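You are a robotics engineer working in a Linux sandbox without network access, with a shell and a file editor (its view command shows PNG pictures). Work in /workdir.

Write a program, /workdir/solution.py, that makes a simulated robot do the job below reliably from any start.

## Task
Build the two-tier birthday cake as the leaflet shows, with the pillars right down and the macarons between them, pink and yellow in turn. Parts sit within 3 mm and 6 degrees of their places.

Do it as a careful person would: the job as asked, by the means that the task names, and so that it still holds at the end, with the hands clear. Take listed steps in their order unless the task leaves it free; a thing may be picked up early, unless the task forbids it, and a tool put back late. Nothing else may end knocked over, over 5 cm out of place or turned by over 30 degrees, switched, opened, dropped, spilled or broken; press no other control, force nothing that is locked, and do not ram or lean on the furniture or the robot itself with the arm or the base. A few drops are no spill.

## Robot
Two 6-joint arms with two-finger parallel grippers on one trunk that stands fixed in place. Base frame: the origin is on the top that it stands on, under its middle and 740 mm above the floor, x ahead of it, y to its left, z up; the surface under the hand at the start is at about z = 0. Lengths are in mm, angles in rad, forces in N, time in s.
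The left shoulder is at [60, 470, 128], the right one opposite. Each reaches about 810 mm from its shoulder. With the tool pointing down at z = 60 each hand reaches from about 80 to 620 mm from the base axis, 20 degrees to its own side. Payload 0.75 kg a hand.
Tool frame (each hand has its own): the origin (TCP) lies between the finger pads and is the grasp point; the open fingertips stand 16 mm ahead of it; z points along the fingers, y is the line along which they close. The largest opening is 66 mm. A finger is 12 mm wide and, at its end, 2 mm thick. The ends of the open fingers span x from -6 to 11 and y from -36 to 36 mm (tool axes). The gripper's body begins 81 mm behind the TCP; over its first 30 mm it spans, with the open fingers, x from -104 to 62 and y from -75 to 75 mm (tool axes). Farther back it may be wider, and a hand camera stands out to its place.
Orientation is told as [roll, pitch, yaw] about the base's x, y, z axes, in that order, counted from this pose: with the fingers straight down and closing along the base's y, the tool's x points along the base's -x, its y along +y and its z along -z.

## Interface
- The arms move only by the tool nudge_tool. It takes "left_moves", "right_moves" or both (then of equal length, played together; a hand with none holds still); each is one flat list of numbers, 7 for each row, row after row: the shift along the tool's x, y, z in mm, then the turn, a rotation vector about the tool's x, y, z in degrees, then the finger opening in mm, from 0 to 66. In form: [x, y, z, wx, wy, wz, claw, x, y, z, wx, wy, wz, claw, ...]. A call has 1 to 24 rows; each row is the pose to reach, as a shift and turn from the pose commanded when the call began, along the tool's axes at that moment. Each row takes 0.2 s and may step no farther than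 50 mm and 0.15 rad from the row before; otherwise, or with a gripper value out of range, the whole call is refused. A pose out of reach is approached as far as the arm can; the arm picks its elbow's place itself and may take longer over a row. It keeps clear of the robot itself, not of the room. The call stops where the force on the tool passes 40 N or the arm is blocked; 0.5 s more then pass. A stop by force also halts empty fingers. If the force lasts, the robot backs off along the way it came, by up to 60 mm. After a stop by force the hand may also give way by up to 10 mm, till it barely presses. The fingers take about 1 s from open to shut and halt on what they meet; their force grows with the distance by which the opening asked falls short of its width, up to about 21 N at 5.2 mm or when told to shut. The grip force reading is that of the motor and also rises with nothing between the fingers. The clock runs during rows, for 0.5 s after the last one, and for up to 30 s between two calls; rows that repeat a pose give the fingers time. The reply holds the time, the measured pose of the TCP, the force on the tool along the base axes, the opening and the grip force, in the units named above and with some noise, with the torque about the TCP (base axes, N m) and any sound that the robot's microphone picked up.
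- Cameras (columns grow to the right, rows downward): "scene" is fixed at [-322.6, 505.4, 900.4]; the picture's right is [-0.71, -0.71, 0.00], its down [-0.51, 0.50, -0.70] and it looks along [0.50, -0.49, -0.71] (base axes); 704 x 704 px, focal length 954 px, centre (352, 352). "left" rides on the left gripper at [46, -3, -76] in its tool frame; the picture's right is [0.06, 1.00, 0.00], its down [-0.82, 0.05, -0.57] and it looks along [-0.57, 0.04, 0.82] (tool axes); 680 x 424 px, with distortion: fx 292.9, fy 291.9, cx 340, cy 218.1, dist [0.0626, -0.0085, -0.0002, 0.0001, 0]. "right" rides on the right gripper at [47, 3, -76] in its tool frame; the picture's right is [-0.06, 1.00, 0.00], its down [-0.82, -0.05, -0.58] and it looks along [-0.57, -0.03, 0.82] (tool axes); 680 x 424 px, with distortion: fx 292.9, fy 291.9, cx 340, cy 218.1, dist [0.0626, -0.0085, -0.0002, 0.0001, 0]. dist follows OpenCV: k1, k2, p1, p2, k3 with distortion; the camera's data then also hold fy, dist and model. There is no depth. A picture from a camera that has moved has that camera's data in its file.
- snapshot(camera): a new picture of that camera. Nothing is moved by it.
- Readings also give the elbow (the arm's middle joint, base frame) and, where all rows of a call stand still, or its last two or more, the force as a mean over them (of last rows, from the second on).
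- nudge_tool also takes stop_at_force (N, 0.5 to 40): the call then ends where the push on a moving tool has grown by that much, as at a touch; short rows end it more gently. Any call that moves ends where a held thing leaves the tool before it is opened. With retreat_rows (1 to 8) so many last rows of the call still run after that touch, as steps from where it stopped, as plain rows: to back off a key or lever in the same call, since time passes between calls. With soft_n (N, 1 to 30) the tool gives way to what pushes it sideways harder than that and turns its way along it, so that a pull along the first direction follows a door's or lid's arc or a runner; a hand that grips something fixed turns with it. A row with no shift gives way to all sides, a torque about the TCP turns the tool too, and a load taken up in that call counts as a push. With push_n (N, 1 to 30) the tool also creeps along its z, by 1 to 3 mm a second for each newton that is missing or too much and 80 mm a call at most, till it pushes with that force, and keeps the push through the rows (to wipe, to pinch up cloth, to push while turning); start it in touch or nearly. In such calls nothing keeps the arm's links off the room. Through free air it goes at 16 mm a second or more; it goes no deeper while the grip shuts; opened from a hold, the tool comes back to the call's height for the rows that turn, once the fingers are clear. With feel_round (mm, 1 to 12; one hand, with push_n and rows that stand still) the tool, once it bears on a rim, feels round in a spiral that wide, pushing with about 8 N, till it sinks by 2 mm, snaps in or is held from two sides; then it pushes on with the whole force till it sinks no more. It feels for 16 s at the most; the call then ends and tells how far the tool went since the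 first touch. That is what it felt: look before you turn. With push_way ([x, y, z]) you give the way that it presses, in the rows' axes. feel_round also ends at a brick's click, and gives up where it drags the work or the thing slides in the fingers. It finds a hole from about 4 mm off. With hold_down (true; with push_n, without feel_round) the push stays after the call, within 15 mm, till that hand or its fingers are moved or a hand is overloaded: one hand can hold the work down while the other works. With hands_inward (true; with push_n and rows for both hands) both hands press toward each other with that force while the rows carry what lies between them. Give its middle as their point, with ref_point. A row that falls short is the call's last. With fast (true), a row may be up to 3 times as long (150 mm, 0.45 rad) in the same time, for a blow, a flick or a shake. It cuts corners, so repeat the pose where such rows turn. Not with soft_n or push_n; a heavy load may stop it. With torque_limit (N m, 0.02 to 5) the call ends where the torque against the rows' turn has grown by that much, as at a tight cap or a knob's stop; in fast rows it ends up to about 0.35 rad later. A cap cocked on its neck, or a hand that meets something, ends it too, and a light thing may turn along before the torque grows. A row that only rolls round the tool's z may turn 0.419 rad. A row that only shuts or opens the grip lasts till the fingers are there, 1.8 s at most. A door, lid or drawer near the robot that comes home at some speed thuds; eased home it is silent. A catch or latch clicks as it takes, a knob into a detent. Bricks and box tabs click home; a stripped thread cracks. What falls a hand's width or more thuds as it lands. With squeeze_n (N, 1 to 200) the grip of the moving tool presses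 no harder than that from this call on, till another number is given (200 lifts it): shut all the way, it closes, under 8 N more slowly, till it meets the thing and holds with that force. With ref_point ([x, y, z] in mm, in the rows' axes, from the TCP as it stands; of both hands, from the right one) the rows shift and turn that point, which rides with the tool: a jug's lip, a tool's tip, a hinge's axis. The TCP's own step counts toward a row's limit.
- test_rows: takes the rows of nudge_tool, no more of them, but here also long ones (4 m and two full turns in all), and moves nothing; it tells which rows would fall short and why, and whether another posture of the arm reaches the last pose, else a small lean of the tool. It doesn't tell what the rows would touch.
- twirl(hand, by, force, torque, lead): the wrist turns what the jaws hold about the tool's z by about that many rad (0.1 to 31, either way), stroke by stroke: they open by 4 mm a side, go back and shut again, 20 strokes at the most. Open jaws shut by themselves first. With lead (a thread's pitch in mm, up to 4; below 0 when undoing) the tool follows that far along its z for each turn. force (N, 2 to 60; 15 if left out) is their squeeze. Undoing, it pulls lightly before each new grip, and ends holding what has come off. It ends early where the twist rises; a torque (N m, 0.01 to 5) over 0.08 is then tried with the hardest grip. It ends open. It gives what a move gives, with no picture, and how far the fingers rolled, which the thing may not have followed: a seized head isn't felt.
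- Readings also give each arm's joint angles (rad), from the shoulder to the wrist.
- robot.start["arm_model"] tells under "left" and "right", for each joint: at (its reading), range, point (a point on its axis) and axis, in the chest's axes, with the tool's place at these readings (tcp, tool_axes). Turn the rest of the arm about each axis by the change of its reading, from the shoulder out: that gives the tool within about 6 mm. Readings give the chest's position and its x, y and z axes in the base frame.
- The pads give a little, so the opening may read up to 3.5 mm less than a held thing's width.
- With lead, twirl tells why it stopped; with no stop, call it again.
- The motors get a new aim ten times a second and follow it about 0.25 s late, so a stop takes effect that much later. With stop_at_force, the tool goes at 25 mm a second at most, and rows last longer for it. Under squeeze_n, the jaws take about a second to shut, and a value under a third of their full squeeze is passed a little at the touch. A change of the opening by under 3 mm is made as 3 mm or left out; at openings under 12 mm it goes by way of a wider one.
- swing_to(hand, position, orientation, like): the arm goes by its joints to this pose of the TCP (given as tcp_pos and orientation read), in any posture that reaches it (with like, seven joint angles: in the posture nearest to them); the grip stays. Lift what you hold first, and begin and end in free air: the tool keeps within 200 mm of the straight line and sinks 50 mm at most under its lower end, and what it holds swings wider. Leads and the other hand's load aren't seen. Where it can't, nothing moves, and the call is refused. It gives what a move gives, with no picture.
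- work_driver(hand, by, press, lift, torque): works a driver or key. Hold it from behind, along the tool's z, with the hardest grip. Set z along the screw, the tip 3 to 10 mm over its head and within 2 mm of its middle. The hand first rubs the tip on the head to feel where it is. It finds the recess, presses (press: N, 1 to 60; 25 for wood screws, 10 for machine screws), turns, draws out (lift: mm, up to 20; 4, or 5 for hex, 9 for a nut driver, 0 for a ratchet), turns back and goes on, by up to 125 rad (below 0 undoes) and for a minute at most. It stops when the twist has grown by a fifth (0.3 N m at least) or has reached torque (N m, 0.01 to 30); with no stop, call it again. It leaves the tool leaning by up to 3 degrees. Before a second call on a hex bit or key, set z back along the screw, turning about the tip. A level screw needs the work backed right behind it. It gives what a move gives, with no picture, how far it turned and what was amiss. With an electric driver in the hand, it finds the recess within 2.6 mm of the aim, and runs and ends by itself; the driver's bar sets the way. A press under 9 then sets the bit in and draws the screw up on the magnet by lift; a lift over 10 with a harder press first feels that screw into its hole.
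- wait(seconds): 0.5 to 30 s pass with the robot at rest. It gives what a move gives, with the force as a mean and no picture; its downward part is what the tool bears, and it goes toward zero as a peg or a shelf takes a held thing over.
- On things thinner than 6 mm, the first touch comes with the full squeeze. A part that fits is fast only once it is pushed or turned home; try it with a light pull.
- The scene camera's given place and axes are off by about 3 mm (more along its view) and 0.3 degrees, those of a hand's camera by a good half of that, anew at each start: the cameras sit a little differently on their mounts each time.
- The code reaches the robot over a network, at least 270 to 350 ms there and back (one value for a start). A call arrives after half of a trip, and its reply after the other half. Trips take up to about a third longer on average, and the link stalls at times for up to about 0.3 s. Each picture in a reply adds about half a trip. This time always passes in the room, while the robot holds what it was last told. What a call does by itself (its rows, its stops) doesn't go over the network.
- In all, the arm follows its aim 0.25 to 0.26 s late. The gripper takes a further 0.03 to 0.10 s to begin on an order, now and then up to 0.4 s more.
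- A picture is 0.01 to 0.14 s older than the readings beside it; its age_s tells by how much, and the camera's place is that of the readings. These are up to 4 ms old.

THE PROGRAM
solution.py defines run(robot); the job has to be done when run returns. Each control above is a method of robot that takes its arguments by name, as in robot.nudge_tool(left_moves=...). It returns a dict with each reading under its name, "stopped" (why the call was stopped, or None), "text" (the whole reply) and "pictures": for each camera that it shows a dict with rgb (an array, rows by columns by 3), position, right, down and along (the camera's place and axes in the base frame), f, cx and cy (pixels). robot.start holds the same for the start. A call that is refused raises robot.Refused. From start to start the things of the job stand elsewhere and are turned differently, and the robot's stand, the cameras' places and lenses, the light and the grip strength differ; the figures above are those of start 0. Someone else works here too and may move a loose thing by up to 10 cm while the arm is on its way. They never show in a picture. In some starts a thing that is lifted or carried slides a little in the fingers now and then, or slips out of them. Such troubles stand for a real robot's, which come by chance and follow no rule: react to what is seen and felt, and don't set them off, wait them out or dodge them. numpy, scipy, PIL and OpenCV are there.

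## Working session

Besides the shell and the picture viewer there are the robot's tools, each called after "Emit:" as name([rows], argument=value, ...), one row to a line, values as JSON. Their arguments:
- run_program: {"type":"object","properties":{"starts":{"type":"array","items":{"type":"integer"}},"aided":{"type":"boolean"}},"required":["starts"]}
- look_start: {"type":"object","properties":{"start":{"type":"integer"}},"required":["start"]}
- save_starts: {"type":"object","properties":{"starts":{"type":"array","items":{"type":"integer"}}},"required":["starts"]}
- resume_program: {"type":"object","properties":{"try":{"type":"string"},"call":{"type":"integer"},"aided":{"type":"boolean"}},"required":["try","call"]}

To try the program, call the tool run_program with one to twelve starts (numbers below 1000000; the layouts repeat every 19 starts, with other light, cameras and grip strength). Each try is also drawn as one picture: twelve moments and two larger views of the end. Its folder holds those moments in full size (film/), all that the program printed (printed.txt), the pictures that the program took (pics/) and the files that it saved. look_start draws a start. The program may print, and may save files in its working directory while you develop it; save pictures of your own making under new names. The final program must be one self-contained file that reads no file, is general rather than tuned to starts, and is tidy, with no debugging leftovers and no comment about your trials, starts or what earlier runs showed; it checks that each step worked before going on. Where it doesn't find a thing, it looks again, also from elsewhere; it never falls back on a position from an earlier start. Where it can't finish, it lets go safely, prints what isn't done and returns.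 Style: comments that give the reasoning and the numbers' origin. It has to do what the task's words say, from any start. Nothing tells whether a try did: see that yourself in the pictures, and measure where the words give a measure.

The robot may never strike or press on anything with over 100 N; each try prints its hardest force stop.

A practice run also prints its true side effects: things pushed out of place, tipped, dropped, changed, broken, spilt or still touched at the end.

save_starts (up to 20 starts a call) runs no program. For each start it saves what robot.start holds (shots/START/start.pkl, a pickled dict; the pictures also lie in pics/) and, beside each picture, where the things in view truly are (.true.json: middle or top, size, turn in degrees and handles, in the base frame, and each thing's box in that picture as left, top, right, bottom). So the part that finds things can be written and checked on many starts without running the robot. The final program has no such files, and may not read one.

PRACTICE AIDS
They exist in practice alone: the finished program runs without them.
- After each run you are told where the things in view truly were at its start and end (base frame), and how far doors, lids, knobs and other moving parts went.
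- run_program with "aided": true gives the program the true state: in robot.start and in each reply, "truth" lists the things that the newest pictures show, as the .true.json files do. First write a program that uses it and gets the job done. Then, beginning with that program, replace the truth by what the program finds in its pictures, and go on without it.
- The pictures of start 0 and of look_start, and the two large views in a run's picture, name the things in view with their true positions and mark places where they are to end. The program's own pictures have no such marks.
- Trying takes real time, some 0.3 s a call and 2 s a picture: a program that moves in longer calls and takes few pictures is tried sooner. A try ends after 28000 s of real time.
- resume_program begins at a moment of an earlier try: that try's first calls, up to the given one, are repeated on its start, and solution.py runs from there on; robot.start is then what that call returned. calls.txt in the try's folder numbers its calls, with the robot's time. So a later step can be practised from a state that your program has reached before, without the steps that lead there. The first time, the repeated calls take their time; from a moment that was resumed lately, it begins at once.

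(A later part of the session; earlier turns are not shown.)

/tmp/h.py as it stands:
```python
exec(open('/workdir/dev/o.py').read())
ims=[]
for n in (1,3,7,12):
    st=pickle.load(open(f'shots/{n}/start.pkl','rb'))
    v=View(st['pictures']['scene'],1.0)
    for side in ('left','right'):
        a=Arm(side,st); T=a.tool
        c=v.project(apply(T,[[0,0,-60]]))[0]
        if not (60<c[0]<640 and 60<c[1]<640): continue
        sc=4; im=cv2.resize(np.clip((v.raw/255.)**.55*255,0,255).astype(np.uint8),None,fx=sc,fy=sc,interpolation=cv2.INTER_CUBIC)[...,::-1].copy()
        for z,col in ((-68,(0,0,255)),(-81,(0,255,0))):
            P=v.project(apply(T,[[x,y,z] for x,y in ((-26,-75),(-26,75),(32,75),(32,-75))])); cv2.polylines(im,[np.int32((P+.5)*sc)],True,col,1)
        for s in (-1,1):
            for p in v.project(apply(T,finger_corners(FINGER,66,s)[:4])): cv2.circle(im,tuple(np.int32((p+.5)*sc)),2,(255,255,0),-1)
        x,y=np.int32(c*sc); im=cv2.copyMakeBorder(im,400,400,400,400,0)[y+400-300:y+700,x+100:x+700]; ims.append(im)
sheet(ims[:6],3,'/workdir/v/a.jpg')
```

```bash
cd /workdir; cat dev/o.py; cat dev/full.py; cat dev/h.py | head -150; ls runs/041_start78 | tr '\n' ' ' | cut -c1-3000; grep -v MOVED runs/041_start78/dbg.txt | sed -n '/SETBACK/,$p' | cut -c1-170 | head -90
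```

```text
exec(open('/workdir/dev/dv.py').read()); fit=_fit
exec(open('/workdir/dev/w.py').read())
STARTS=(19,21,23,24,25,28,29,30,33,34,36,37)
dbg=print
def quiet():
    global dbg; dbg=lambda *a:None
def getsv(n):
    D=load(f'/workdir/runs/030_start{n}/sv.pkl')
    for v in D['views']+D['close']: v.balance(1.0)
    return D
def prep(n):
    D=getsv(n); V=D['views']; S=D['S']
    for arm in S.arms:
        own=[v for v in V if v.arm is arm]; g=CELLS[50:190:4,90:350:4]
        arm.gain=128/np.median(np.vstack([v.sample(v.project(g))[v.shows(v.project(g))] for v in own]),0)
        for v in V+D['close']:
            if v.arm is arm: v.balance(arm.gain)
    return D,V,S
def fingers(v):
    arm=v.arm; b=v.blocked.copy(); v.blocked[:]=0
    ends = Shape("fingers", [("black", finger_corners(FINGER, v.gap, side)) for side in (-1, 1)], [])
    f = Thing(ends, arm.tool, arm).doubt([0.3, 0.05, 0.3, 0, 0, 0], arm.tool[:3, :3])
    a=agreement(_fit([v], [f], (10, 6, 3, 2), [arm.calibration]), f); v.blocked=b; return a
def upgrade(S,views=()):
    for a in S.arms:
        c=a.calibration
        if len(c.value)==15:
            c.value=np.insert(c.value,9,[0,0]); c.cov=np.insert(np.insert(c.cov,[9,9],0,0),[9,9],0,1); c.cov[9,9]=c.cov[10,10]=1; c.expected=c.value.copy()
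    for t in S.stock+[S.riser]+S.things:
        if not hasattr(t.error,'expected'): t.error.expected=t.error.value.copy()
    for v in views:
        v.cached=(None,None); v.balance(v.arm.gain)
        if not hasattr(v.error,'expected'): v.error.expected=np.zeros(6)
def getrec(d,n):
    S,V,th,T=load('%s/rec%03d.pkl'%(d,n)); upgrade(S,V); return S,V,th,T
NM={'pillar':'white cake pillar','candle':'red candle','star':'gold star topper','top tier':'small white cake','large cake':'large blue cake'}
def true_of(t,T,c=None):
    c=t.place if c is None else c
    return min(T.get(NM.get(t.shape.name,t.shape.name),[{'centre':[9e3]*3}]),key=lambda u:length(np.array(u['centre'])-c))
SETBACKS=4
def run(robot):
    R=Spy(robot); S=Builder(R)
    try: S.build(); S.leave()
    except Exception: dbg(traceback.format_exc()); print(traceback.format_exc()[-500:])
    dbg('END call',R.n,'t',R.t,keep(S))
# ---- dev harness ----
import pickle, time, traceback, os, re
COUNT={'white cake pillar':4,'red candle':4,'pink macaron':2,'yellow macaron':2}
PICS={}
np.set_printoptions(suppress=True,linewidth=220,precision=2)
def dbg(*a):
    with open('dbg.txt','a') as f: print(*a,file=f)
class Spy:
    """wraps robot: keeps all replies and truth"""
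    def __init__(s,r): s.r=r; s.start=r.start; s.Refused=r.Refused; s.truth={}; s.all={}; s.hands={}; s.seen={}; s.log=[]; s.t=0; s.note(r.start); s.n=0
    def note(s,o):
        names={t['name'] for t in o.get('truth',[])}
        for n in names:
            new=[t for t in o['truth'] if t['name']==n]
            for t in new:
                old=s.all.setdefault(n,[]); c=np.array(t['centre'],float)
                near=min([length(c-u) for u in old] or [0])
                hands=min([length(c-h) for h in s.hands.values()] or [999])
                if near>3 and hands>75 and (len(old)>=COUNT.get(n,1)): dbg('   ~~MOVED',n,c,'by %.0f'%near,'call',getattr(s,'n',0))
                if near>3 or not old: old.append(c)
            s.truth[n]=new
        for k in ('left','right'):
            if k+'_tcp_pos' in o: s.hands[k]=np.array(o[k+'_tcp_pos'])
        for l in o.get('text','').split('\n'):
            if l and not l.startswith(('time_s','left_','right_','chest','truth')):
                key=re.sub(r'[-\d.]+','#',l)[:60]
                if s.seen.get(key,0)<3: dbg('   ~~TEXT',getattr(s,'n',0),l[:300])
                s.seen[key]=s.seen.get(key,0)+1
        s.t=o.get('time_s',s.t)
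    def near(s,thing):
        nm={'pillar':'white cake pillar','candle':'red candle','star':'gold star topper','top tier':'small white cake'}.get(thing.shape.name,thing.shape.name)
        T=s.truth.get(nm)
        if not T: return ''
        c=apply(thing.frame(),[0,0,getattr(thing.shape,'long',38 if nm[0]=='s' else 21)/2]); t=min(T,key=lambda t:length(np.array(t['centre'])-c))
        return 'TRUE %s tilt %s yaw %s est-true %s'%(t['centre'],t['tilt'],t['yaw'],np.round(c-t['centre'],1))
    def __getattr__(s,n):
        f=getattr(s.r,n)
        def g(**k):
            o=f(**k); s.note(o); s.n+=1; s.last=o
            if n=='snapshot':
                rgb=o['pictures'][k['camera']]['rgb']; nm='p%04d.png'%s.n; cv2.imwrite(nm,rgb[...,::-1],[16,1]); PICS[id(rgb)]=(nm,rgb)
                while len(PICS)>40: PICS.pop(next(iter(PICS)))
            return o
        return g
def eye(arm,target,dist,yaw,lean,pixel=(340,130)):
    ax=tool_axes(yaw,lean); cam=arm.camera
    ray=cam[:3,:3]@unit([(pixel[0]-340)/292,(pixel[1]-218)/292,1])
    return pose(np.array(target)-ax@(cam[:3,3]+ray*dist),ax)
def rep(B,arm,goal,tag):
    T=arm.tool
    dbg('%-10s %s t%.1f miss'%(tag,arm.side[0],B.robot.t),T[:3,3]-goal[:3,3],np.degrees(turn_of(T[:3,:3]@goal[:3,:3].T)),'dq',(arm.angles-arm.solve(goal,arm.angles))*1e3,'q',arm.angles,'gap',arm.gap)
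def table_gain(view):
    px=view.raw[:130].reshape(-1,3).astype(float)
    return px
def dump(obj,name):
    class P(pickle.Pickler):
        def persistent_id(s,o):
            if isinstance(o,type) and globals().get(o.__name__) is o and o.__module__==Unknown.__module__: return o.__name__
            if isinstance(o,Spy) or type(o).__name__=='function' and '<locals>' in o.__qualname__: return 'None'
            if isinstance(o,np.ndarray) and id(o) in PICS: return 'pic:'+PICS[id(o)][0]
            if isinstance(o,np.ndarray) and o.dtype==np.float32 and o.ndim==3 and o.shape[0]==424: return 'None'
            if isinstance(o,np.ndarray) and o.dtype==np.uint8 and o.shape==(424,680): return ('mask',cv2.imencode('.png',o)[1].tobytes())
            if isinstance(o,Shape) and SHAPES.get(o.name) is o: return 'shape:'+o.name
            if type(o).__name__=='Robot': return 'None'
    with open(name,'wb') as f: P(f).dump(obj)
def load(name):
    class U(pickle.Unpickler):
        def persistent_load(s,n):
            if isinstance(n,tuple): return cv2.imdecode(np.frombuffer(n[1],np.uint8),0)
            if n.startswith('pic:'): return cv2.imread(os.path.dirname(name)+'/'+n[4:])[...,::-1].copy()
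            return SHAPES.get(n[6:]) if n.startswith("shape:") else globals().get(n)
    with open(name,'rb') as f: return U(f).load()

SHAPES={s.name:s for s in [*globals().values(),*MACARONS.values()] if isinstance(s,Shape)}
LOG=[]
_fit=fit
_measure=Scene.measure
def _logged(S,views,things,*a,**k):
    ta=_measure(S,views,things,*a,**k)
    try:
        ims=[]; room=Room(list(dict.fromkeys(S.things+things)))
        for v in views if SAVE_FITS else []:
            im=np.clip(v.rgb,0,255).astype(np.uint8)[...,::-1].copy(); im=cv2.resize(im,None,fx=1.5,fy=1.5,interpolation=cv2.INTER_CUBIC)
            for t in things:
                fr=t.drawn(views); pts,nr,num=outline(v,t.pieces,fr)
                if len(pts): ok=room.in_sight(v.camera[:3,3],apply(fr,pts),t); pts,nr,num=pts[ok],nr[ok],num[ok]
                if not len(pts): continue
                px=v.project(apply(fr,pts)); e,g=seek_edges(v,px,nr,np.array([t.pieces[n][0] for n in num]),2)
                for p,q,ok in zip(px,e,g): cv2.circle(im,tuple(int(u) for u in np.round((p+.5)*1.5-.5)),1,(0,255,0) if ok and np.linalg.norm(p-q)<1.3 else (0,0,255),-1)
            cs,_=cv2.findContours(cv2.resize(v.blocked,im.shape[1::-1],interpolation=cv2.INTER_NEAREST),cv2.RETR_LIST,cv2.CHAIN_APPROX_SIMPLE); cv2.drawContours(im,cs,-1,(255,255,0),1)
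            ims.append(im)
        if ims:
            LOG.append(0); cv2.imwrite('fit%03d.jpg'%len(LOG),np.hstack(ims),[1,80]); dbg('      fit%03d'%len(LOG),' '.join('%s %.2f'%(t.shape.name,agreement(ta,t)) for t in things))
    except Exception: dbg(traceback.format_exc())
    return ta
Scene.measure=_logged
SAVE_FITS=True
T0=time.time()
def keep(S):
    dump(S,'st%03d.pkl'%S.robot.n); return 'real %.0f cpu %.0f'%(time.time()-T0,time.process_time())

RECS=[]
def record(S,views,things):
    RECS.append(0); nm='rec%03d.pkl'%len(RECS); dump((S,views,things,dict(S.robot.truth)),nm); return nm

def gname(g):
    p=apply(g,PAD); h=g[:2,1]
    return 'h%.0f/%.0f%s'%(p[2],np.degrees(np.arctan2(-g[2,0],-g[2,2])),'s' if abs(h[0])>.9 else '')
calls.txt dbg.txt film film.png fit001.jpg fit002.jpg fit003.jpg fit004.jpg fit005.jpg fit006.jpg fit007.jpg fit008.jpg fit009.jpg fit010.jpg fit011.jpg fit012.jpg fit013.jpg fit014.jpg fit015.jpg fit016.jpg fit017.jpg fit018.jpg fit019.jpg fit020.jpg fit021.jpg fit022.jpg fit023.jpg fit024.jpg fit025.jpg fit026.jpg fit027.jpg fit028.jpg fit029.jpg fit030.jpg fit031.jpg fit032.jpg fit033.jpg fit034.jpg fit035.jpg fit036.jpg fit037.jpg fit038.jpg fit039.jpg fit040.jpg fit041.jpg fit042.jpg fit043.jpg fit044.jpg fit045.jpg fit046.jpg fit047.jpg fit048.jpg fit049.jpg fit050.jpg fit051.jpg fit052.jpg fit053.jpg fit054.jpg fit055.jpg fit056.jpg fit057.jpg fit058.jpg fit059.jpg fit060.jpg fit061.jpg fit062.jpg fit063.jpg fit064.jpg fit065.jpg fit066.jpg fit067.jpg fit068.jpg fit069.jpg p0006.png p0008.png p0010.png p0012.png p0014.png p0017.png p0019.png p0021.png p0023.png p0025.png p0028.png p0030.png p0032.png p0034.png p0036.png p0038.png p0041.png p0043.png p0045.png p0047.png p0049.png p0051.png p0055.png p0057.png p0059.png p0063.png p0066.png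 p0067.png p0069.png p0070.png p0079.png p0080.png p0084.png p0086.png p0088.png p0092.png p0095.png p0096.png p0099.png p0100.png p0109.png p0110.png p0114.png p0116.png p0118.png p0122.png p0124.png p0127.png p0128.png p0131.png p0132.png p0141.png p0142.png p0146.png p0148.png p0150.png p0154.png p0156.png p0159.png p0160.png p0163.png p0164.png p0167.png p0168.png p0177.png p0178.png p0182.png p0184.png p0186.png p0190.png p0192.png p0196.png p0197.png p0201.png p0202.png p0205.png p0206.png p0211.png p0213.png p0215.png p0219.png p0221.png p0224.png p0225.png p0230.png p0231.png p0234.png p0235.png p0240.png p0242.png p0244.png p0248.png p0251.png p0254.png p0255.png p0257.png p0258.png p0261.png p0262.png p0266.png p0268.png p0270.png p0274.png p0277.png p0280.png p0281.png p0284.png p0285.png p0288.png p0289.png p0292.png p0294.png p0297.png p0299.png p0302.png p0304.png p0306.png p0310.png p0312.png p0315.png p0316.png p0318.png p0319.png p0322.png p0323.png p0326.png p0328.png p0331.png p0333.png p0338.png p0339.png p0341.png p0342.png p0350.png p0351.png p0356.png p0357.png p0361.png p0363.png p0365.png p0367.png p0369.png p0377.png p0379.png p0381.png p0383.png p0385.png p0388.png p0390.png p0392.png p0394.png p0396.png p0400.png p0402.png p0404.png p0406.png p0408.png p0411.png p0413.png p0415.png p0417.png p0419.png pics printed.txt rec001.pkl rec002.pkl rec003.pkl rec004.pkl rec005.pkl rec006.pkl rec007.pkl rec008.pkl rec009.pkl rec010.pkl rec011.pkl rec012.pkl rec013.pkl rec014.pkl rec015.pkl rec016.pkl rec017.pkl rec018.pkl rec019.pkl rec020.pkl rec021.pkl rec022.pkl rec023.pkl rec024.pkl rec025.pkl rec026.pkl rec027.pkl rec028.pkl rec029.pkl rec030.pkl rec031.pkl rec032.pkl rec033.pkl rec034.pkl rec035.pkl rec036.pkl rec037.pkl rec038.pkl rec039.pkl rec040.pkl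 rec041.pkl rec042.pkl rec043.pkl rec044.pkl rec045.pkl rec046.pkl rec047.pkl rec048.pkl rec049.pkl rec050.pkl rec051.pkl rec052.pkl 
!!! SETBACK the top tier has slipped out call 357 t 718.2
   (no travel) the right arm has no free way
   (no travel) the right arm has no free way
   (no travel) the right arm has no free way
   (no travel) the right arm has no free way
   (no travel) the right arm has no free way
      test large cake [299.31 -87.59  -0.01] -2 [0.01 0.42 0.34 0.5  0.6  0.   0.   0.32 0.  ]
   cand [297.  -9.] -30 0.34
   cand [267.  12.] 23 0.32
   cand [321.  18.] 15 0.28
   cand [288.   9.] -45 0.27
   cand [246.   3.] 7 0.25
   cand [249.  24.] 15 0.24
      test large cake [292.6   -7.63  -0.  ] -24 [0.47 0.07 0.   0.04 0.   0.   0.   0.   0.  ]
      test large cake [281.43  10.12  -0.  ] 24 [0.04 0.12 0.4  0.   0.1  0.   0.   0.   0.  ]
      test large cake [307.71  30.89  -0.  ] -2 [0.01 0.08 0.02 0.12 0.01 0.   0.   0.   0.  ]
      test large cake [292.94  -0.41  -0.  ] -72 [0.16 0.41 0.62 0.23 0.04 0.   0.   0.32 0.  ]
      test large cake [241.22   7.05  -0.  ] 9 [0.   0.09 0.   0.   0.04 0.   0.   0.   0.  ]
      test large cake [242.76  28.05  -0.  ] 12 [0.   0.   0.   0.08 0.19 0.   0.   0.   0.  ]
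   LOST large cake 0.26718138946399816
      test leaflet [570.1  -20.07   0.  ] 2 [0.82]
      test candle block [404.25 172.33   0.  ] -85 [0.82 0.72 0.69 0.61 0.53]
      test candle [398.55 252.13   4.  ] -85 [0.73]
      test candle [401.77 212.02   4.  ] -85 [0.73]
      test candle [407.78 131.99   4.  ] -85 [0.6]
      test candle [411.4  91.5   4. ] -85 [0.55]
      test pillar block [308.22 154.24  -0.  ] -88 [0.53]
   cand [309. 201.] -90 0.77
   cand [312. 180.] -90 0.58
   cand [309. 222.] -90 0.58
   cand [312. 159.] -90 0.50
   cand [309. 243.] -90 0.47
   cand [312. 138.] -90 0.41
      test pillar block [306.65 201.5   -0.  ] -88 [0.91]
      test star [456.5  -21.02   8.  ] 39 [0.74]
=== STEP 8 call 370 t 750.1 real 1137 cpu 116
   ~~TEXT 371 stopped in row 10 (right hand): the held thing left the tool; the commanded pose is now the measured one
   STOPPED stopped in row 10 (right hand): the held thing left the tool; the commanded pose is now the measured one 372
!!! SETBACK the right arm was held up on its way call 373 t 772.0
   cand [291.  -6.] -38 0.33
   cand [273. -48.] 7 0.26
   cand [321.  30.] 7 0.26
   cand [255.  21.] 7 0.23
   cand [306. -21.] -30 0.23
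   cand [291.  15.] -38 0.22
      test large cake [293.46  -5.5    0.  ] -34 [0.39 0.   0.04 0.12 0.01 0.   0.   0.   0.  ]
      test large cake [284.36 -35.19  -0.  ] 5 [0.02 0.12 0.03 0.1  0.14 0.   0.01 0.01 0.  ]
      test large cake [314.27  45.22   0.  ] 2 [0.   0.06 0.01 0.05 0.   0.   0.   0.   0.  ]
      test large cake [251.01  25.32  -0.  ] 9 [0.01 0.   0.   0.03 0.04 0.   0.   0.   0.  ]
      test large cake [299.43 -12.34  -0.  ] -15 [0.09 0.06 0.17 0.1  0.02 0.   0.   0.   0.  ]
      test large cake [293.5    5.82  -0.  ] -61 [0.06 0.   0.45 0.1  0.01 0.   0.   0.   0.  ]
   LOST large cake 0.22435897435897437
      test leaflet [578.13 -14.46   0.  ] 0 [0.68]
   cand [582. -18.] 0 0.45
   cand [582.   3.] 0 0.41
   cand [582. -39.] 0 0.41
   cand [582. -60.] 0 0.39
   cand [582.  24.] 0 0.38
   cand [582. -81.] 0 0.38
      test leaflet [582.1  -14.48  -0.  ] 0 [0.88]
   cand [ 381. -117.] -15 0.17
   cand [ 363. -174.] -15 0.11
   cand [ 381. -162.] -7 0.11
   cand [ 390. -144.] -45 0.11
   cand [ 399. -108.] -38 0.11
   cand [555. 363.] 30 0.11
      test top tier [ 383.8  -135.11   50.  ] -17 [0.09]
      test top tier [ 364.24 -174.95   50.  ] -15 [0.01]
      test top tier [ 384.03 -149.74   50.  ] -8 [0.05]
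      test top tier [ 384.41 -137.02   50.  ] -45 [0.11]
      test top tier [ 397.02 -112.     50.  ] -36 [0.04]
      test top tier [557.86 387.81  50.  ] 30 [0.06]
   LOST top tier 0.11224489795918367
      test candle block [404.17 172.4    0.  ] -85 [0.77 0.72 0.68 0.7  0.69]
      test candle [398.36 252.89   4.  ] -85 [0.72]
      test candle [401.59 212.83   4.  ] -85 [0.75]
      test candle [407.97 132.41   4.  ] -85 [0.7]
      test candle [411.15  92.37   4.  ] -85 [0.69]
      test pillar block [306.63 202.21   0.  ] -88 [0.79]
      test star [450.11 -25.3    8.  ] 39 [0.02]
   cand [210.  75.] -75 0.18
   cand [420.  -9.] -90 0.17
   cand [204.  18.] 75 0.16
   cand [225.  15.] 105 0.14
   cand [237.  66.] -128 0.14
   cand [249.  45.] -180 0.14
      test star [194.46 130.99   8.  ] 14 [0.02]
      test star [417.86  47.86   8.  ] 4 [0.27]
      test star [189.16 -37.86   8.  ] 165 [0.01]
      test star [239.82 -38.41   8.  ] -165 [0.01]
```

```bash
cd /workdir; cat src/30_vision.py
```

```text
# ------------------------------------------------------------------------------------------------
# Seeing: a thing's outline is drawn into the pictures where it is believed to be, the true edges
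# are sought across it, and the beliefs are corrected until both agree.
# ------------------------------------------------------------------------------------------------

# What a calibrated arm's pose may still be off by in one picture (mm, rad).
VIEW_SPREAD = np.r_[0.8, 0.8, 0.8, np.radians([0.15, 0.15, 0.15])]
FATTER = 0.7      # px by which blur and shading may move all of a piece's edges outward or inward
NEAR = 150.0      # mm; from this near, the shapes' own errors of half a mm come to a pixel
SURE = np.r_[0.01, 0.01, 0.01, 1e-4, 1e-4, 1e-4, 1e-4]

# A colour's tint is the log of one channel over another (red, green, blue), and the least it can be.
TINTS = {"blue": (2, 0, 0.15), "pink": (0, 1, 0.08), "red": (0, 1, 0.25), "yellow": (1, 2, 0.13), "gold": (1, 2, 0.13),
         "wood": (0, 2, 0.12)}


class View:
    """A picture, with the means to go between its pixels and the base frame."""

    def __init__(self, picture, arm):
        self.arm = arm
        self.raw = picture["rgb"]
        self.height, self.width = self.raw.shape[:2]
        self.lens = np.array([[picture["f"], 0, picture["cx"] - 0.5],
                              [0, picture["fy"], picture["cy"] - 0.5], [0, 0, 1]])
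        self.distortion = np.array(picture["dist"], float)
        # Its own error starts from the arm's last one, but is expected to be nil; else it would creep.
        self.error = Unknown(np.zeros(6), VIEW_SPREAD)
        self.error.value += arm.bias
        self.blocked = np.zeros(self.raw.shape[:2], np.uint8)
        self.angles = arm.solve(given_pose(picture) @ inverse(arm.mount), arm.angles, arm.chain)
        self.gap = arm.gap
        self.cached = (None, None)
        self.balance(arm.gain)

    def balance(self, gain):
        self.rgb = cv2.GaussianBlur(self.raw.astype(np.float32), (0, 0), 0.6) * np.float32(gain)

    @property
    def tool(self):
        key = self.arm.calibration.value.tobytes()
        if self.cached[0] != key:
            self.cached = (key, self.arm.calibrated(self.angles)[0])
        return self.cached[1] @ small(self.error.value)

    @property
    def camera(self):
        return self.tool @ self.arm.camera

    def pixels(self, local):
        """Pixels of points in the camera's frame; NaN far outside of its field."""
        flat = local[..., :2] / np.maximum(local[..., 2:], 1e-3)
        square = np.sum(flat ** 2, axis=-1, keepdims=True)
        flat = flat * np.where(square < 4, 1 + self.distortion[0] * square + self.distortion[1] * square ** 2, np.nan)
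        return flat * self.lens.diagonal()[:2] + self.lens[:2, 2]

    def project(self, points):
        return self.pixels(apply(inverse(self.camera), points))

    def cover(self, corners):
        """Marks what a convex body with these corners hides, with a rim of 2 px."""
        local = apply(inverse(self.camera), corners)
        if local[:, 2].max() < 3:
            return
        flat = cv2.convexHull((local[:, :2] / np.maximum(local[:, 2:], 3)).astype(np.float32))
        area, part = cv2.intersectConvexConvex(flat, np.float32([[-1.3, -0.9], [1.3, -0.9], [1.3, 0.9], [-1.3, 0.9]]))
        if area > 0:
            border = np.linspace(part[:, 0], np.roll(part[:, 0], -1, axis=0), 8, axis=1).reshape(-1, 2)
            border = self.pixels(np.c_[border, np.ones(len(border))]).round().astype(np.int32)
            cv2.fillPoly(self.blocked, [border], 1)
            cv2.polylines(self.blocked, [border], True, 1, 4)

    def without(self, things):
        """The same view with these things masked out."""
        view = copy.copy(self)
        view.blocked = self.blocked.copy()
        for thing in things:
            for seat, (half_x, half_y, rounding, half_height) in thing.shape.solids:
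                corners = cuboid(half_x, half_y, -half_height, half_height)[:, None] + ring(rounding, 0, 16)
                view.cover(apply(thing.frame() @ seat, corners.reshape(-1, 3)))
        return view

    def shows(self, pixels, margin=3):
        """Which pixels lie in the picture and not behind the robot."""
        pixels = np.nan_to_num(pixels, nan=-99)
        x, y = pixels[..., 0], pixels[..., 1]
        inside = (x >= margin) & (y >= margin) & (x < self.width - 1 - margin) & (y < self.height - 1 - margin)
        rows, columns = np.clip(y, 0, self.height - 1).astype(int), np.clip(x, 0, self.width - 1).astype(int)
        return inside & (self.blocked[rows, columns] == 0)

    def sample(self, pixels, image=None):
        image = self.rgb if image is None else image
        flat = np.nan_to_num(pixels, nan=-99).astype(np.float32).reshape(-1, 2)
        padded = np.resize(flat, (-(-len(flat) // 512), 512, 2))
        values = cv2.remap(image, padded, None, cv2.INTER_LINEAR, borderMode=cv2.BORDER_REPLICATE)
        return values.reshape(-1, *image.shape[2:])[:len(flat)].reshape(*pixels.shape[:-1], *image.shape[2:])


def ramp(value, low, high):
    return np.clip((value - low) / (high - low), 0, 1)


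def likeness(kind, rgb):
    """From 0 to 1: how much colours look like a kind of thing, the work top being grey at 128."""
    red, green, blue = (rgb[..., k] + 6 for k in range(3))
    if kind == "blue":
        return ramp(blue / red, 1.25, 1.7)
    if kind == "sponge":          # the inside of a hole, from tan at its rim to black
        return np.maximum(ramp(red / blue, 1.05, 1.25), ramp(-green, -60, -40) * ramp(-blue / red, -1.3, -1.1))
    if kind == "white":
        return ramp(green, 150, 195) * ramp(-np.abs(np.log(red / blue)), -0.35, -0.22)
    if kind == "red":
        return ramp(red / green, 1.9, 2.6) * ramp(red, 50, 80)
    if kind == "pink":
        return ramp(red / green, 1.2, 1.42) * ramp(blue / green, 0.85, 1.0) * ramp(green, 45, 70)
    if kind == "yellow":
        return ramp(green / blue, 1.4, 1.9) * ramp(-red / green, -1.65, -1.45) * ramp(green, 45, 80)
    if kind == "gold":
        return ramp(green / blue, 1.25, 1.6) * ramp(red / green, 1.0, 1.1)
    if kind == "wood":
        return ramp(red / blue, 1.25, 1.5) * ramp(-red / green, -1.7, -1.5) * ramp(-green / blue, -2.1, -1.8)
    return ramp(-rgb.max(axis=-1), -85, -60)      # the robot's black


def edge_likeness(kind, inner, outer):
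    """How much the colours on both sides of an edge look like the border of this kind of thing."""
    if kind == "sponge":
        blue, white = ramp(outer[..., 2] / (outer[..., 0] + 6), 1.0, 1.2), ramp(outer[..., 1], 130, 170)
        shaded = ramp(outer[..., 2] / (inner[..., 2] + 6), 1.6, 2.4) * ramp(outer[..., 2] / (outer[..., 0] + 6), 0.7, 0.82)
        return likeness(kind, inner) * np.max([blue, white, shaded], axis=0) * ramp(outer[..., 2], 45, 65)
    if kind in ("white", "floor"):      # in the hand's shadow white is dark, but it still has no hue
        hue = np.log((inner[..., 0] + 6) / (inner[..., 2] + 6))
        brighter = ramp(inner[..., 1] / (outer[..., 1] + 1), 0.92, 1.08)
        neutral = ramp(inner[..., 1], 35, 60) * ramp(-np.abs(hue), -0.42, -0.28)
        paler = ramp(np.abs(np.log((outer[..., 0] + 6) / (outer[..., 2] + 6))) - np.abs(hue), 0.1, 0.25)
        return neutral * (np.maximum(0.5 + 0.3 * brighter, paler) if kind == "white" else 1 - brighter)
    if kind == "black":
        return likeness(kind, inner) * ramp(outer.max(axis=-1) / (inner.max(axis=-1) + 6), 1.2, 1.6)
    # Glare washes a colour out and shade darkens it, but its tint stays stronger than that beside it.
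    # The shadow of a bright thing takes on its tint too, but is much darker.
    more, less, faint = TINTS[kind]
    inside, outside = (np.log((colour[..., more] + 6) / (colour[..., less] + 6)) for colour in (inner, outer))
    stronger = ramp(inside - outside, faint / 2, 2 * faint) * (1 - 0.8 * likeness(kind, outer))
    shadow = ramp(inner[..., more] / (outer[..., more] + 6), 1.5, 2.2) * ramp(-outer[..., more], -90, -60)
    return ramp(inside, faint, 2 * faint) * ramp(inner[..., more] - inner[..., less], 8, 24) * np.maximum(stronger, shadow)


def ring(radius, height, count=32, middle=(0, 0)):
    angles = np.arange(count) * 2 * np.pi / count
    return np.c_[middle[0] + radius * np.cos(angles), middle[1] + radius * np.sin(angles), np.full(count, height)]


def turned(profile, count=32, middle=(0, 0)):
    """The corners of a convex round body with these (height, radius) pairs."""
    return np.vstack([ring(radius, height, count, middle) for height, radius in profile])


class Thing:
    """A shape and its pose: a rough one and an estimated correction.

    A thing that a hand holds, or that sits in another thing, has its pose in that holder's frame.
    The correction's seventh number is the share by which the thing is squashed along its z.
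    """

    def __init__(self, shape, frame, holder=None):
        self.shape, self.pieces = shape, shape.pieces
        self.may_lean = False
        self.put(frame, holder)

    def put(self, frame, holder=None, squash=0.0):
        self.holder = holder
        self.rough = inverse(holder.frame()) @ frame if holder else frame
        self.error = Unknown(np.r_[np.zeros(6), squash], SURE)

    def doubt(self, spread, axes=np.eye(3), pivot=(0, 0, 0)):
        """Keeps the pose, but lets it shift along these axes, and turn about them through its point `pivot`."""
        self.rough, squash = self.local, self.error.value[6]
        lever = np.eye(6)
        lever[:3, 3:] = np.cross(np.eye(3), pivot)
        ways = lever @ np.kron(np.eye(2), self.frame()[:3, :3].T @ axes)
        self.error = Unknown(np.r_[np.zeros(6), squash], np.r_[SURE[:6], 0.04 if squash > 0.01 else SURE[6]])
        self.error.cov[:6, :6] += ways @ np.diag(np.square(spread, dtype=float)) @ ways.T
        return self

    @property
    def local(self):
        return self.rough @ small(self.error.value[:6])

    @property
    def holders(self):
        """What it rides on, and what that rides on in turn."""
        return [self.holder] + getattr(self.holder, "holders", []) if self.holder else []

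    def frame(self, views=()):
        return self.holder.frame(views) @ self.local if self.holder else self.local

    def drawn(self, views=()):
        """Its frame, flattened by the squash, which leaves the level 8 mm up in place."""
        squash = self.error.value[6]
        return self.frame(views) @ pose(UP * 8 * squash, np.diag([1, 1, 1 - squash]))

    @property
    def place(self):
        return self.frame()[:3, 3]


def ahead_of(corners, depths, near=5.0):
    """The corners of what is left of a convex body in front of a camera."""
    ahead = depths > near
    behind, front = corners[~ahead], corners[ahead]
    pairs = np.argsort(cdist(behind, front), axis=1)[:, :3]
    parts = (near - depths[~ahead, None]) / (depths[ahead][pairs] - depths[~ahead, None])
    return np.vstack([front, (behind[:, None] + parts[..., None] * (front[pairs] - behind[:, None])).reshape(-1, 3)])


def outline(view, pieces, frame, spacing=3.5):
    """Points on the pieces' silhouette: where on the thing, their outward normals, their pieces."""
    to_camera = inverse(view.camera) @ frame
    hulls = []
    for number, (kind, corners) in enumerate(pieces):
        local = apply(to_camera, corners)
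        edge_on = kind in ("sponge", "floor") and unit(local.mean(axis=0)) @ unit(to_camera[:3, 2]) > -0.27
        if local[:, 2].max() > 20 and not edge_on:
            # The hull is taken without the lens's distortion, where straight edges are straight.
            corners = ahead_of(corners, local[:, 2])
            local = apply(to_camera, corners)
            flat = (local[:, :2] / local[:, 2:] * view.lens[0, 0]).astype(np.float32)
            order = cv2.convexHull(flat, returnPoints=False)[:, 0]
            hulls.append((number, kind, corners[order], flat[order], local[order, 2]))
    found = []
    for number, kind, corners, flat, depths in hulls:
        sides = np.roll(flat, -1, axis=0) - flat + 1e-6
        # The points are spread evenly over those parts of the hull's sides that lie in the picture.
        crossings = (np.array([[[-1]], [[1]]]) * view.lens[:2, 2] - flat) / sides
        enter = np.clip(crossings.min(axis=0).max(axis=1), 0, 1)
        leave = np.clip(crossings.max(axis=0).min(axis=1), enter, 1)
        marks = np.r_[0, np.cumsum(np.linalg.norm(sides, axis=1) * (leave - enter))]
        if marks[-1] < 2:
            continue
        count = int(np.clip(marks[-1] / spacing, 16, 160))
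        ways = (np.arange(count) + 0.5) * marks[-1] / count
        side = np.searchsorted(marks, ways) - 1
        after = (side + 1) % len(flat)
        part = enter[side] + (ways - marks[side]) / np.linalg.norm(sides[side], axis=1)
        spots = flat[side] + sides[side] * part[:, None]
        part = part * depths[side] / (part * depths[side] + (1 - part) * depths[after])
        points = corners[side] + (corners[after] - corners[side]) * part[:, None]
        normals = np.c_[sides[side, 1], -sides[side, 0]] / np.linalg.norm(sides[side], axis=1)[:, None]
        free = np.ones(count, bool)
        for other, other_kind, _, border, _ in hulls:
            if other != number and other_kind == kind:
                edges = np.roll(border, -1, axis=0) - border
                offsets = (spots + 1.5 * normals)[:, None] - border
                free &= ~(offsets[..., 0] * edges[:, 1] - offsets[..., 1] * edges[:, 0] < 0).all(axis=1)
        # The normals in the picture proper follow from a small step along the silhouette.
        local = apply(to_camera, points)
        along = view.pixels(local + np.c_[-normals[:, 1], normals[:, 0], np.zeros(count)] * 0.01) - view.pixels(local)
        normals = np.c_[along[:, 1], -along[:, 0]] / np.linalg.norm(along, axis=1)[:, None]
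        free &= view.shows(view.pixels(local))
        found.append((points[free], normals[free], np.full(free.sum(), number)))
    if not found:
        return np.zeros((0, 3)), np.zeros((0, 2)), np.zeros(0, int)
    return tuple(np.concatenate(column) for column in zip(*found))


def seek_edges(view, pixels, normals, kinds, reach):
    """The best edge within `reach` pixels along each normal, and whether there is one."""
    ways = np.arange(-reach - 3, reach + 3.01, 0.5)
    spots = pixels[:, None] + normals[:, None] * ways[:, None]
    colours, seen = view.sample(spots), view.shows(spots, 0)
    # The slope is taken over 2 px; the colours of both sides 2 px from the edge, past the blur.
    slope = np.linalg.norm(colours[:, 8:-4] - colours[:, 4:-8], axis=2)
    score = np.zeros_like(slope)
    for kind in set(kinds):
        rows = kinds == kind
        score[rows] = edge_likeness(kind, colours[rows, 2:-10], colours[rows, 10:-2])
    score *= np.sqrt(ramp(slope, 8, 70)) * seen[:, 2:-10] * seen[:, 10:-2] * (1 - 0.4 * (ways[6:-6] / reach) ** 2)
    score[:, 1:-1] *= (slope[:, 1:-1] >= slope[:, :-2]) & (slope[:, 1:-1] >= slope[:, 2:])
    # A facet can be a stronger edge than the border. So edges are favoured that agree on one shift of the whole outline.
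    shifts = normals @ (np.mgrid[-10:11, -10:11].reshape(2, -1) * reach / 10)
    spread = cv2.GaussianBlur(np.float32(np.pad(score, ((0, 0), (reach, reach)))), (0, 1), 1.2 + reach / 10)
    votes = np.take_along_axis(spread, np.int32(np.round(2 * shifts)) + 3 * reach, axis=1).sum(axis=0)
    favour = 0.25 + np.exp(-((ways[6:-6] - shifts[:, votes.argmax(), None]) / (1 + reach / 5)) ** 2)
    best = 1 + (score * favour)[:, 1:-1].argmax(axis=1)
    rows = np.arange(len(best))
    before, peak, after = slope[rows, best - 1], slope[rows, best], slope[rows, best + 1]
    way = ways[6:-6][best] + 0.25 * np.clip((before - after) / np.minimum(before - 2 * peak + after, -1e-6), -1, 1)
    return pixels + normals * way[:, None], score[rows, best] > 0.2


def fit(views, things, reaches=(8, 5, 3, 2), also=(), room=None):
    """Corrects the things' poses, the views' own errors and `also` by what the views show.

    Returns, for each thing and view, how many outline points of each piece were in sight (not
    hidden in the room) and how many of these lie on an edge of their kind.
    """
    unknowns = [view.error for view in views] + [thing.error for thing in things] + list(also)
    slots, size = {}, 0
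    for unknown in unknowns:
        slots[unknown] = np.arange(size, size + len(unknown.value))
        size += len(unknown.value)
    prior = np.concatenate([unknown.expected for unknown in unknowns])
    scale = np.concatenate([unknown.spread for unknown in unknowns])
    belief = np.zeros((size, size))
    for unknown, slot in slots.items():
        belief[np.ix_(slot, slot)] = np.linalg.inv(unknown.cov / np.outer(scale[slot], scale[slot]))
    tally = {}
    for reach in reaches:
        matches = []
        for view, thing in itertools.product(views, things):
            frame = thing.drawn(views)
            points, normals, numbers = outline(view, thing.pieces, frame)
            if room and len(points):
                open_to_view = room.in_sight(view.camera[:3, 3], apply(frame, points), thing)
                points, normals, numbers = points[open_to_view], normals[open_to_view], numbers[open_to_view]
            count = len(thing.pieces)
            tally[thing, view] = np.bincount(numbers, minlength=count), np.zeros(count, int)
            if len(points):
                kinds = np.array([thing.pieces[number][0] for number in numbers])
                edges, good = seek_edges(view, view.project(apply(frame, points)), normals, kinds, reach)
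                if good.sum() >= 5:
                    matches.append((view, thing, points[good], normals[good], edges[good], numbers[good]))
        for _ in range(2):
            normal = belief.copy()
            pull = belief @ ((prior - np.concatenate([unknown.value for unknown in unknowns])) / scale)
            for view, thing, points, normals, edges, numbers in matches:
                blur = np.hypot(0.8, NEAR / np.linalg.norm(apply(thing.drawn(views), points) - view.camera[:3, 3], axis=1))

                def misses():
                    spots = view.project(apply(thing.drawn(views), points))
                    return np.nan_to_num(np.sum((spots - edges) * normals, axis=1)) / blur

                involved = [view] + [other for other in views if other.arm is thing.holder is not None][:1]
                used = {v.error for v in involved} | {v.arm.calibration for v in involved}
                used |= {other.error for other in [thing] + thing.holders if other in things}
                miss, columns, slopes = misses(), [], []
                for unknown in (u for u in unknowns if u in used):
                    for k, column in enumerate(slots[unknown]):
                        unknown.value[k] += 0.01 * scale[column]
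                        slopes.append((misses() - miss) / 0.01)
                        unknown.value[k] -= 0.01 * scale[column]
                        columns.append(column)
                # Neighbouring edge points err alike, so each counts as if it were good to 1 px only.
                # What all the points of a piece miss in common is put down to its looking fatter.
                slopes, member, rest = np.array(slopes), numbers == np.arange(len(thing.pieces))[:, None], miss
                for _ in range(2):
                    weight = 1 / (1 + (rest / max(0.7, reach / 3)) ** 2)
                    common = member * weight / ((member @ weight)[:, None] + FATTER ** -2)
                    rest = miss - (common @ miss)[numbers]
                # A piece of which only a few points find an edge has most likely found that of something else.
                in_sight, borne_out = tally[thing, view]
                borne_out[:] = np.sum(member & (np.abs(rest) < 1.0), axis=1)
                weight *= ramp(member.sum(axis=1) / np.maximum(in_sight, 1), 0.2, 0.7)[numbers] ** 2
                normal[np.ix_(columns, columns)] += (slopes * weight) @ (slopes - (slopes @ common.T)[:, numbers]).T
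                pull[columns] -= slopes @ (weight * rest)
            step = np.linalg.solve(normal, pull) * scale
            for unknown, slot in slots.items():
                unknown.value += step[slot]
    cov = np.linalg.inv(normal) * np.outer(scale, scale)
    for unknown in unknowns[len(views):]:
        unknown.expected, unknown.cov = unknown.value.copy(), cov[np.ix_(slots[unknown], slots[unknown])]
    return tally


def agreement(tally, thing, unseen=0.0):
    """The share of a thing's outline in sight that the pictures bear out; `unseen` if little is in sight."""
    in_sight, borne_out = np.sum([np.sum(pair, axis=1) for (seen, _), pair in tally.items() if seen is thing], axis=0)
    return (borne_out + unseen * max(20 - in_sight, 0)) / max(in_sight, 20)


def best_agreement(tally, thing, unseen=0.0):
    """The same in the view that bears it out best; glare or the hand's shadow can spoil the others."""
    shares = [agreement({key: pair}, thing) for key, pair in tally.items() if key[0] is thing]
    return max(agreement(tally, thing, unseen), *shares)
```

```bash
cd /workdir; ls runs/041_start78/pics | tail -50 | tr '\n' ' '; ls runs/041_start78/st*; f=$(ls runs/041_start78/pics/*.json | tail -1); cat $f | head -c 900; cat dev/dv.py | head -40; cat src/50_moves.py
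```

```text
404_left.json 404_left.png 406_left.json 406_left.png 408_left.json 408_left.png 411_left.json 411_left.png 413_left.json 413_left.png 421_left.json 421_left.png 424_left.json 424_left.png 426_left.json 426_left.png 428_left.json 428_left.png 430_left.json 430_left.png 433_right.json 433_right.png 435_right.json 435_right.png 437_right.json 437_right.png 439_right.json 439_right.png 441_right.json 441_right.png 446_left.json 446_left.png 448_left.json 448_left.png 450_left.json 450_left.png 452_left.json 452_left.png 454_left.json 454_left.png 457_right.json 457_right.png 459_right.json 459_right.png 461_right.json 461_right.png 463_right.json 463_right.png 465_right.json 465_right.png runs/041_start78/st051.pkl
runs/041_start78/st080.pkl
runs/041_start78/st110.pkl
runs/041_start78/st142.pkl
runs/041_start78/st178.pkl
runs/041_start78/st206.pkl
runs/041_start78/st235.pkl
runs/041_start78/st262.pkl
runs/041_start78/st289.pkl
runs/041_start78/st299.pkl
runs/041_start78/st323.pkl
runs/041_start78/st333.pkl
runs/041_start78/st370.pkl
runs/041_start78/st397.pkl
runs/041_start78/st420.pkl
{"position": [274.6, -489.4, 384.9], "right": [-0.9997, -0.0225, -0.0071], "down": [-0.0223, 0.8012, 0.5979], "along": [-0.0079, 0.5979, -0.8015], "f": 292.9, "cx": 340.0, "cy": 218.1, "fy": 291.9, "dist": [0.0626, -0.0085, -0.0002, 0.0001, 0], "model": "radial", "age_s": 0.114}"""dev helpers: load src modules, draw overlays"""
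import sys,os,glob,pickle,json
import numpy as np, cv2
np.set_printoptions(suppress=True,linewidth=200,precision=2)
for f in sorted(glob.glob('/workdir/src/*.py')): exec(compile(open(f).read(),f,'exec'))
exec(open('/workdir/dev/h.py').read()); SAVE_FITS=False
def overlay(view,things,views=None,sc=2,box=None):
    im=cv2.resize(np.clip(view.rgb,0,255).astype(np.uint8),None,fx=sc,fy=sc,interpolation=cv2.INTER_CUBIC)[...,::-1].copy()
    for t in things:
        fr=t.drawn(views or [view]); pts,nr,num=outline(view,t.pieces,fr)
        if not len(pts): continue
        px=view.project(apply(fr,pts)); e,g=seek_edges(view,px,nr,np.array([t.pieces[n][0] for n in num]),2)
        for p,q,ok in zip(px,e,g):
            cv2.circle(im,tuple(int(v) for v in np.round((p+.5)*sc-.5)),1,(0,255,0) if ok and np.linalg.norm(p-q)<1.3 else (0,0,255),-1)
    if view.blocked.any():
        cs,_=cv2.findContours(cv2.resize(view.blocked,None,fx=sc,fy=sc,interpolation=cv2.INTER_NEAREST),cv2.RETR_LIST,cv2.CHAIN_APPROX_SIMPLE); cv2.drawContours(im,cs,-1,(255,255,0),1)
    if box: im=im[int(box[1]*sc):int(box[3]*sc),int(box[0]*sc):int(box[2]*sc)]
    return im
def sheet(ims,cols,out):
    H=max(i.shape[0] for i in ims);W=max(i.shape[1] for i in ims)
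    rows=-(-len(ims)//cols); M=np.zeros((H*rows,W*cols,3),np.uint8)
    for k,i in enumerate(ims): M[k//cols*H:k//cols*H+i.shape[0],k%cols*W:k%cols*W+i.shape[1]]=i
    cv2.imwrite(out,M)
def measure(views,make,x0,sig,things,iters=6,also=(),reach=2):
    """fit shape numbers x (make(x) sets things' pieces) by alternating with pose fits: coordinate search on edge misses"""
    from scipy.optimize import least_squares
    x=np.array(x0,float)
    for it in range(iters):
        make(x); M=[]
        for v in views:
            for t in things:
                fr=t.frame([v]); pts,nr,num=outline(v,t.pieces,fr)
                if len(pts)<5: continue
                e,g=seek_edges(v,v.project(apply(fr,pts)),nr,np.array([t.pieces[n][0] for n in num]),reach)
                # each point follows its two nearest corners (segment) 
                W=[]
                for p,n in zip(pts[g],num[g]):
                    C=t.pieces[n][1]; D=C-p; d=np.linalg.norm(D,axis=1)+1e-9; U=D/d[:,None]; G=U@U.T; G=G+1e-6*(d[:,None]+d[None]); a,b=np.unravel_index(G.argmin(),G.shape); W.append((n,a,b,d[a]/(d[a]+d[b])))
                if W: M.append((v,t,W,nr[g],e[g]))
        us=[v.error for v in views]+[t.error for t in things]; 
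# ------------------------------------------------------------------------------------------------
# Getting about and looking, among the things that are known
# ------------------------------------------------------------------------------------------------

TRAVEL_GAP = 22.0         # fast moves cut corners by up to a centimetre
SIGHT_PIXEL = (340, 125)  # a spot of a hand's picture that the open fingers leave a wide field around


class Trouble(Exception):
    """A step did not work out; the message says how."""


def aimed(arm, target, distance, yaw, lean, pixel=SIGHT_PIXEL):
    """The tool's pose from which its camera has the target at this distance and pixel."""
    axes = tool_axes(yaw, lean)
    ray = unit([(pixel[0] - 340) / 292, (pixel[1] - 218) / 292, 1])
    return pose(target - axes @ apply(arm.camera, ray * distance), axes)


def backed(tool, way):
    return tool @ pose([0, 0, -way])


def lifts(arm, angles):
    """A posture, and ever higher ones: straight up from it, or raised by the shoulder."""
    higher = [posture for rise in (60, 140, 260) for posture in (
        arm.solve(shifted(arm.truly(angles)[0], UP * rise), angles), angles - np.eye(6)[1] * rise / 450)]
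    return [angles] + [posture for posture in higher if arm.at_ease(posture, 0.0)]


def coarse(balls):
    """Fewer and larger balls that still hold a hand's fingers."""
    fine = balls[:, 3] < 2
    return np.vstack([balls[fine][::7] + [0, 0, 0, 5], balls[~fine]])


def behind(eye, targets, balls):
    """Which targets are hidden by balls, these being taken a little larger to close the gaps between them."""
    ways = targets - eye
    parts = np.clip((balls[:, :3] - eye) @ ways.T / np.sum(ways ** 2, axis=1), 0, 1)
    return (np.linalg.norm(eye + parts[..., None] * ways - balls[:, None, :3], axis=2) < balls[:, 3:] + 2.5).any(axis=0)


class Scene(Body):
    """The arms among the things."""

    def __init__(self, robot):
        super().__init__(robot)
        self.things = [Thing(FIXTURES, np.eye(4))]

    def room(self, without=(), balls=None):
        """What stands about; what a hand holds counts as part of that arm."""
        return Room([thing for thing in self.things if thing not in without and thing.holder not in self.arms], balls)

    def balls(self, arm, angles=None):
        load = moved(arm.held.local, thing_balls(arm.held.shape)) if arm.held else None
        return arm_balls(arm, arm.angles if angles is None else angles, max(arm.gap, arm.opening), load)

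    def gap(self, arm, angles, room):
        """An arm's clearance in a posture; 8 mm from itself are as good as the full gap from the room."""
        return min(room.gap(self.balls(arm, angles)), arm.own_gap(angles) + TRAVEL_GAP - 8)

    def rest_posture(self, arm):
        """High on the arm's own side, out of the other's way."""
        side = np.sign(arm.shoulder[1])
        return arm.posture(pose([265, side * 385, 290], tool_axes(-side * 0.4, 0.15)))

    def way_out(self, arm, angles, room):
        """Postures along up to three straight lines that lead from a tight spot into the open.

        They go up or back along the fingers, and sideways only where that gains nothing.
        """
        way, gap = [angles], self.gap(arm, angles, room)
        least = min(gap, 6) - 1.5
        aside = [(unit(heading(k * np.pi / 4) + UP * slope), 0.6) for slope in (0.6, 0) for k in range(8)]
        for _ in range(3):
            tool, found = arm.truly(way[-1])[0], (0.3, (way, gap))
            for direction, worth in [(UP, 1), (unit(UP - tool[:3, 2]), 1), (-tool[:3, 2], 1)] + aside:
                longer, free = way, gap
                for distance in range(12, 140, 12):
                    if least < free < TRAVEL_GAP + 3 and found[0] < (TRAVEL_GAP + 3 - gap) * worth - distance / 150:
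                        goal = shifted(tool, direction * distance)
                        longer = longer + [arm.solve(goal, longer[-1])]
                        at_ease = span(arm.truly(longer[-1])[0], goal) < 1 and arm.at_ease(longer[-1], 0.0)
                        free = self.gap(arm, longer[-1], room) if at_ease else least
                        gain = min(free, TRAVEL_GAP + 3) - gap
                        found = best([found, (gain * worth - distance / 150, (longer, free))])
            if found[1][0] is way:
                break
            way, gap = found[1]
        return way

    def route(self, arm, goal, room):
        """Legs that lead to the goal clear of the room: slowly out, across, and slowly in.

        The way across is straight in the joints, or rises at its ends.
        """
        leaving, arriving = self.way_out(arm, arm.angles, room), self.way_out(arm, goal, room)[::-1]
        start, end = leaving[-1], arriving[0]
        gaps = [self.gap(arm, angles, room) for angles in (start, end)]
        ups, downs = lifts(arm, start), lifts(arm, end)
        pairs = sorted(itertools.product(range(len(ups)), range(len(downs))), key=sum)
        for detour, (first, last) in itertools.product(([], [self.rest_posture(arm)]), pairs):
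            way = [start, ups[first], *detour, downs[last], end]
            postures = arm.paced(way, 16.0)
            # Near both ends the way cannot be freer than the ends themselves are.
            steps = np.arange(len(postures))
            needs = np.minimum(TRAVEL_GAP - 2.5, np.minimum(0.7 * gaps[0] + steps, 0.7 * gaps[1] + steps[::-1]) - 1)
            if all(self.gap(arm, postures[k], room) >= needs[k] for k in np.argsort(steps % 4, kind="stable")):
                return [leg for leg in ((leaving, 15.0), (way, 40.0), (arriving, 12.0)) if len(leg[0]) > 1]
        return None

    def travel(self, arm, goal, priority=True):
        """Takes an arm to a pose or a posture. With priority it sends the other to rest if that is in the way."""
        arm.bias = np.zeros(6)
        if goal.ndim == 2:
            tool, seed = goal, arm.posture(goal)
            goal = arm.solve(tool, self.rest_posture(arm) if seed is None else seed)
            if span(arm.truly(goal)[0], tool) > 3 or not arm.at_ease(goal, 0.0):
                raise Trouble(f"the {arm.side} arm does not reach there")
        other, there = self.other(arm), self.balls(arm, goal)
        for _ in range(2):
            room = self.room(balls=coarse(self.balls(other)))
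            legs = self.route(arm, goal, room) if room.gap(there) > min(self.room().gap(there) - 1, 12) else None
            if legs is not None or not priority:
                break
            self.rest(other, priority=False)
        if legs is None or arm.keeps_level:
            raise Trouble(f"the {arm.side} arm has no free way")
        if not self.follow(arm, legs):
            raise Trouble(f"the {arm.side} arm was held up on its way")

    def try_travel(self, arm, goal, priority=True):
        try:
            self.travel(arm, goal, priority)
        except Trouble as trouble:
            dbg('   (no travel)', trouble)
            return False
        return True

    def rest(self, arm, priority=True):
        if np.abs(arm.angles - self.rest_posture(arm)).max() > 0.1 and not arm.keeps_level:
            self.travel(arm, self.rest_posture(arm), priority)

    def post(self, arm, targets, liking, distances, busy=()):
        """Takes an arm to where it sees most of the targets, as well liked by `liking(line of sight)` as can be.

        `busy` is the postures that the other arm will take meanwhile; the first is the one for the
        pictures. Returns whether there was such a place.
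        """
        targets, other = np.atleast_2d(targets), self.other(arm)
        taken = [arm_balls(other, angles, max(other.gap, other.opening)) for angles in (*busy, other.angles)]
        room, middle, choices = self.room(balls=coarse(np.vstack(taken)) if busy else None), targets.mean(axis=0), []
        for distance, yaw, lean in itertools.product(distances, np.radians(range(-180, 180, 15)), np.arange(7) * 0.2):
            tool = aimed(arm, middle, distance, yaw, lean)
            angles, eye = arm.posture(tool), apply(tool, arm.camera[:3, 3])
            seen = 0 if angles is None else np.mean(room.in_sight(eye, targets) & ~behind(eye, targets, taken[0]))
            if seen > 0.3:
                effort = 0.15 * np.abs(angles - arm.angles).max() + 0.004 * distance + 0.2 * abs(angles[3])
                choices.append((effort - 3 * min(seen, 0.8) - liking(unit(middle - eye)), angles))
        posts = (angles for _, angles in sorted(choices, key=lambda choice: choice[0])
                 if self.gap(arm, angles, room) > TRAVEL_GAP + 6)
        return any(self.try_travel(arm, angles, not busy) for angles in itertools.islice(posts, 0, 12, 3))

    def match(self, views, things, reaches, also=()):
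        """Fits things to views, leaving out what is hidden, and the holes that have a rod in them."""
        for thing in things:
            rods = [other.local[:2, 3] for other in self.things if other.holder is thing and other.local[2, 3] < 30]
            thing.pieces = [(kind, corners) for kind, corners in thing.shape.pieces
                            if kind != "sponge" or all(length(corners.mean(axis=0)[:2] - rod) > 6 for rod in rods)]
        return fit(views, things, reaches, also, Room(list(dict.fromkeys(self.things + things))))

    def measure(self, views, things, reaches=(12, 7, 4, 2)):
        """Fits things to views from where the arms are. These keep what the views tell about them."""
        tally = self.match(views, things, reaches)
        for view in views:
            view.arm.bias = view.error.value.copy()
        return tally
```

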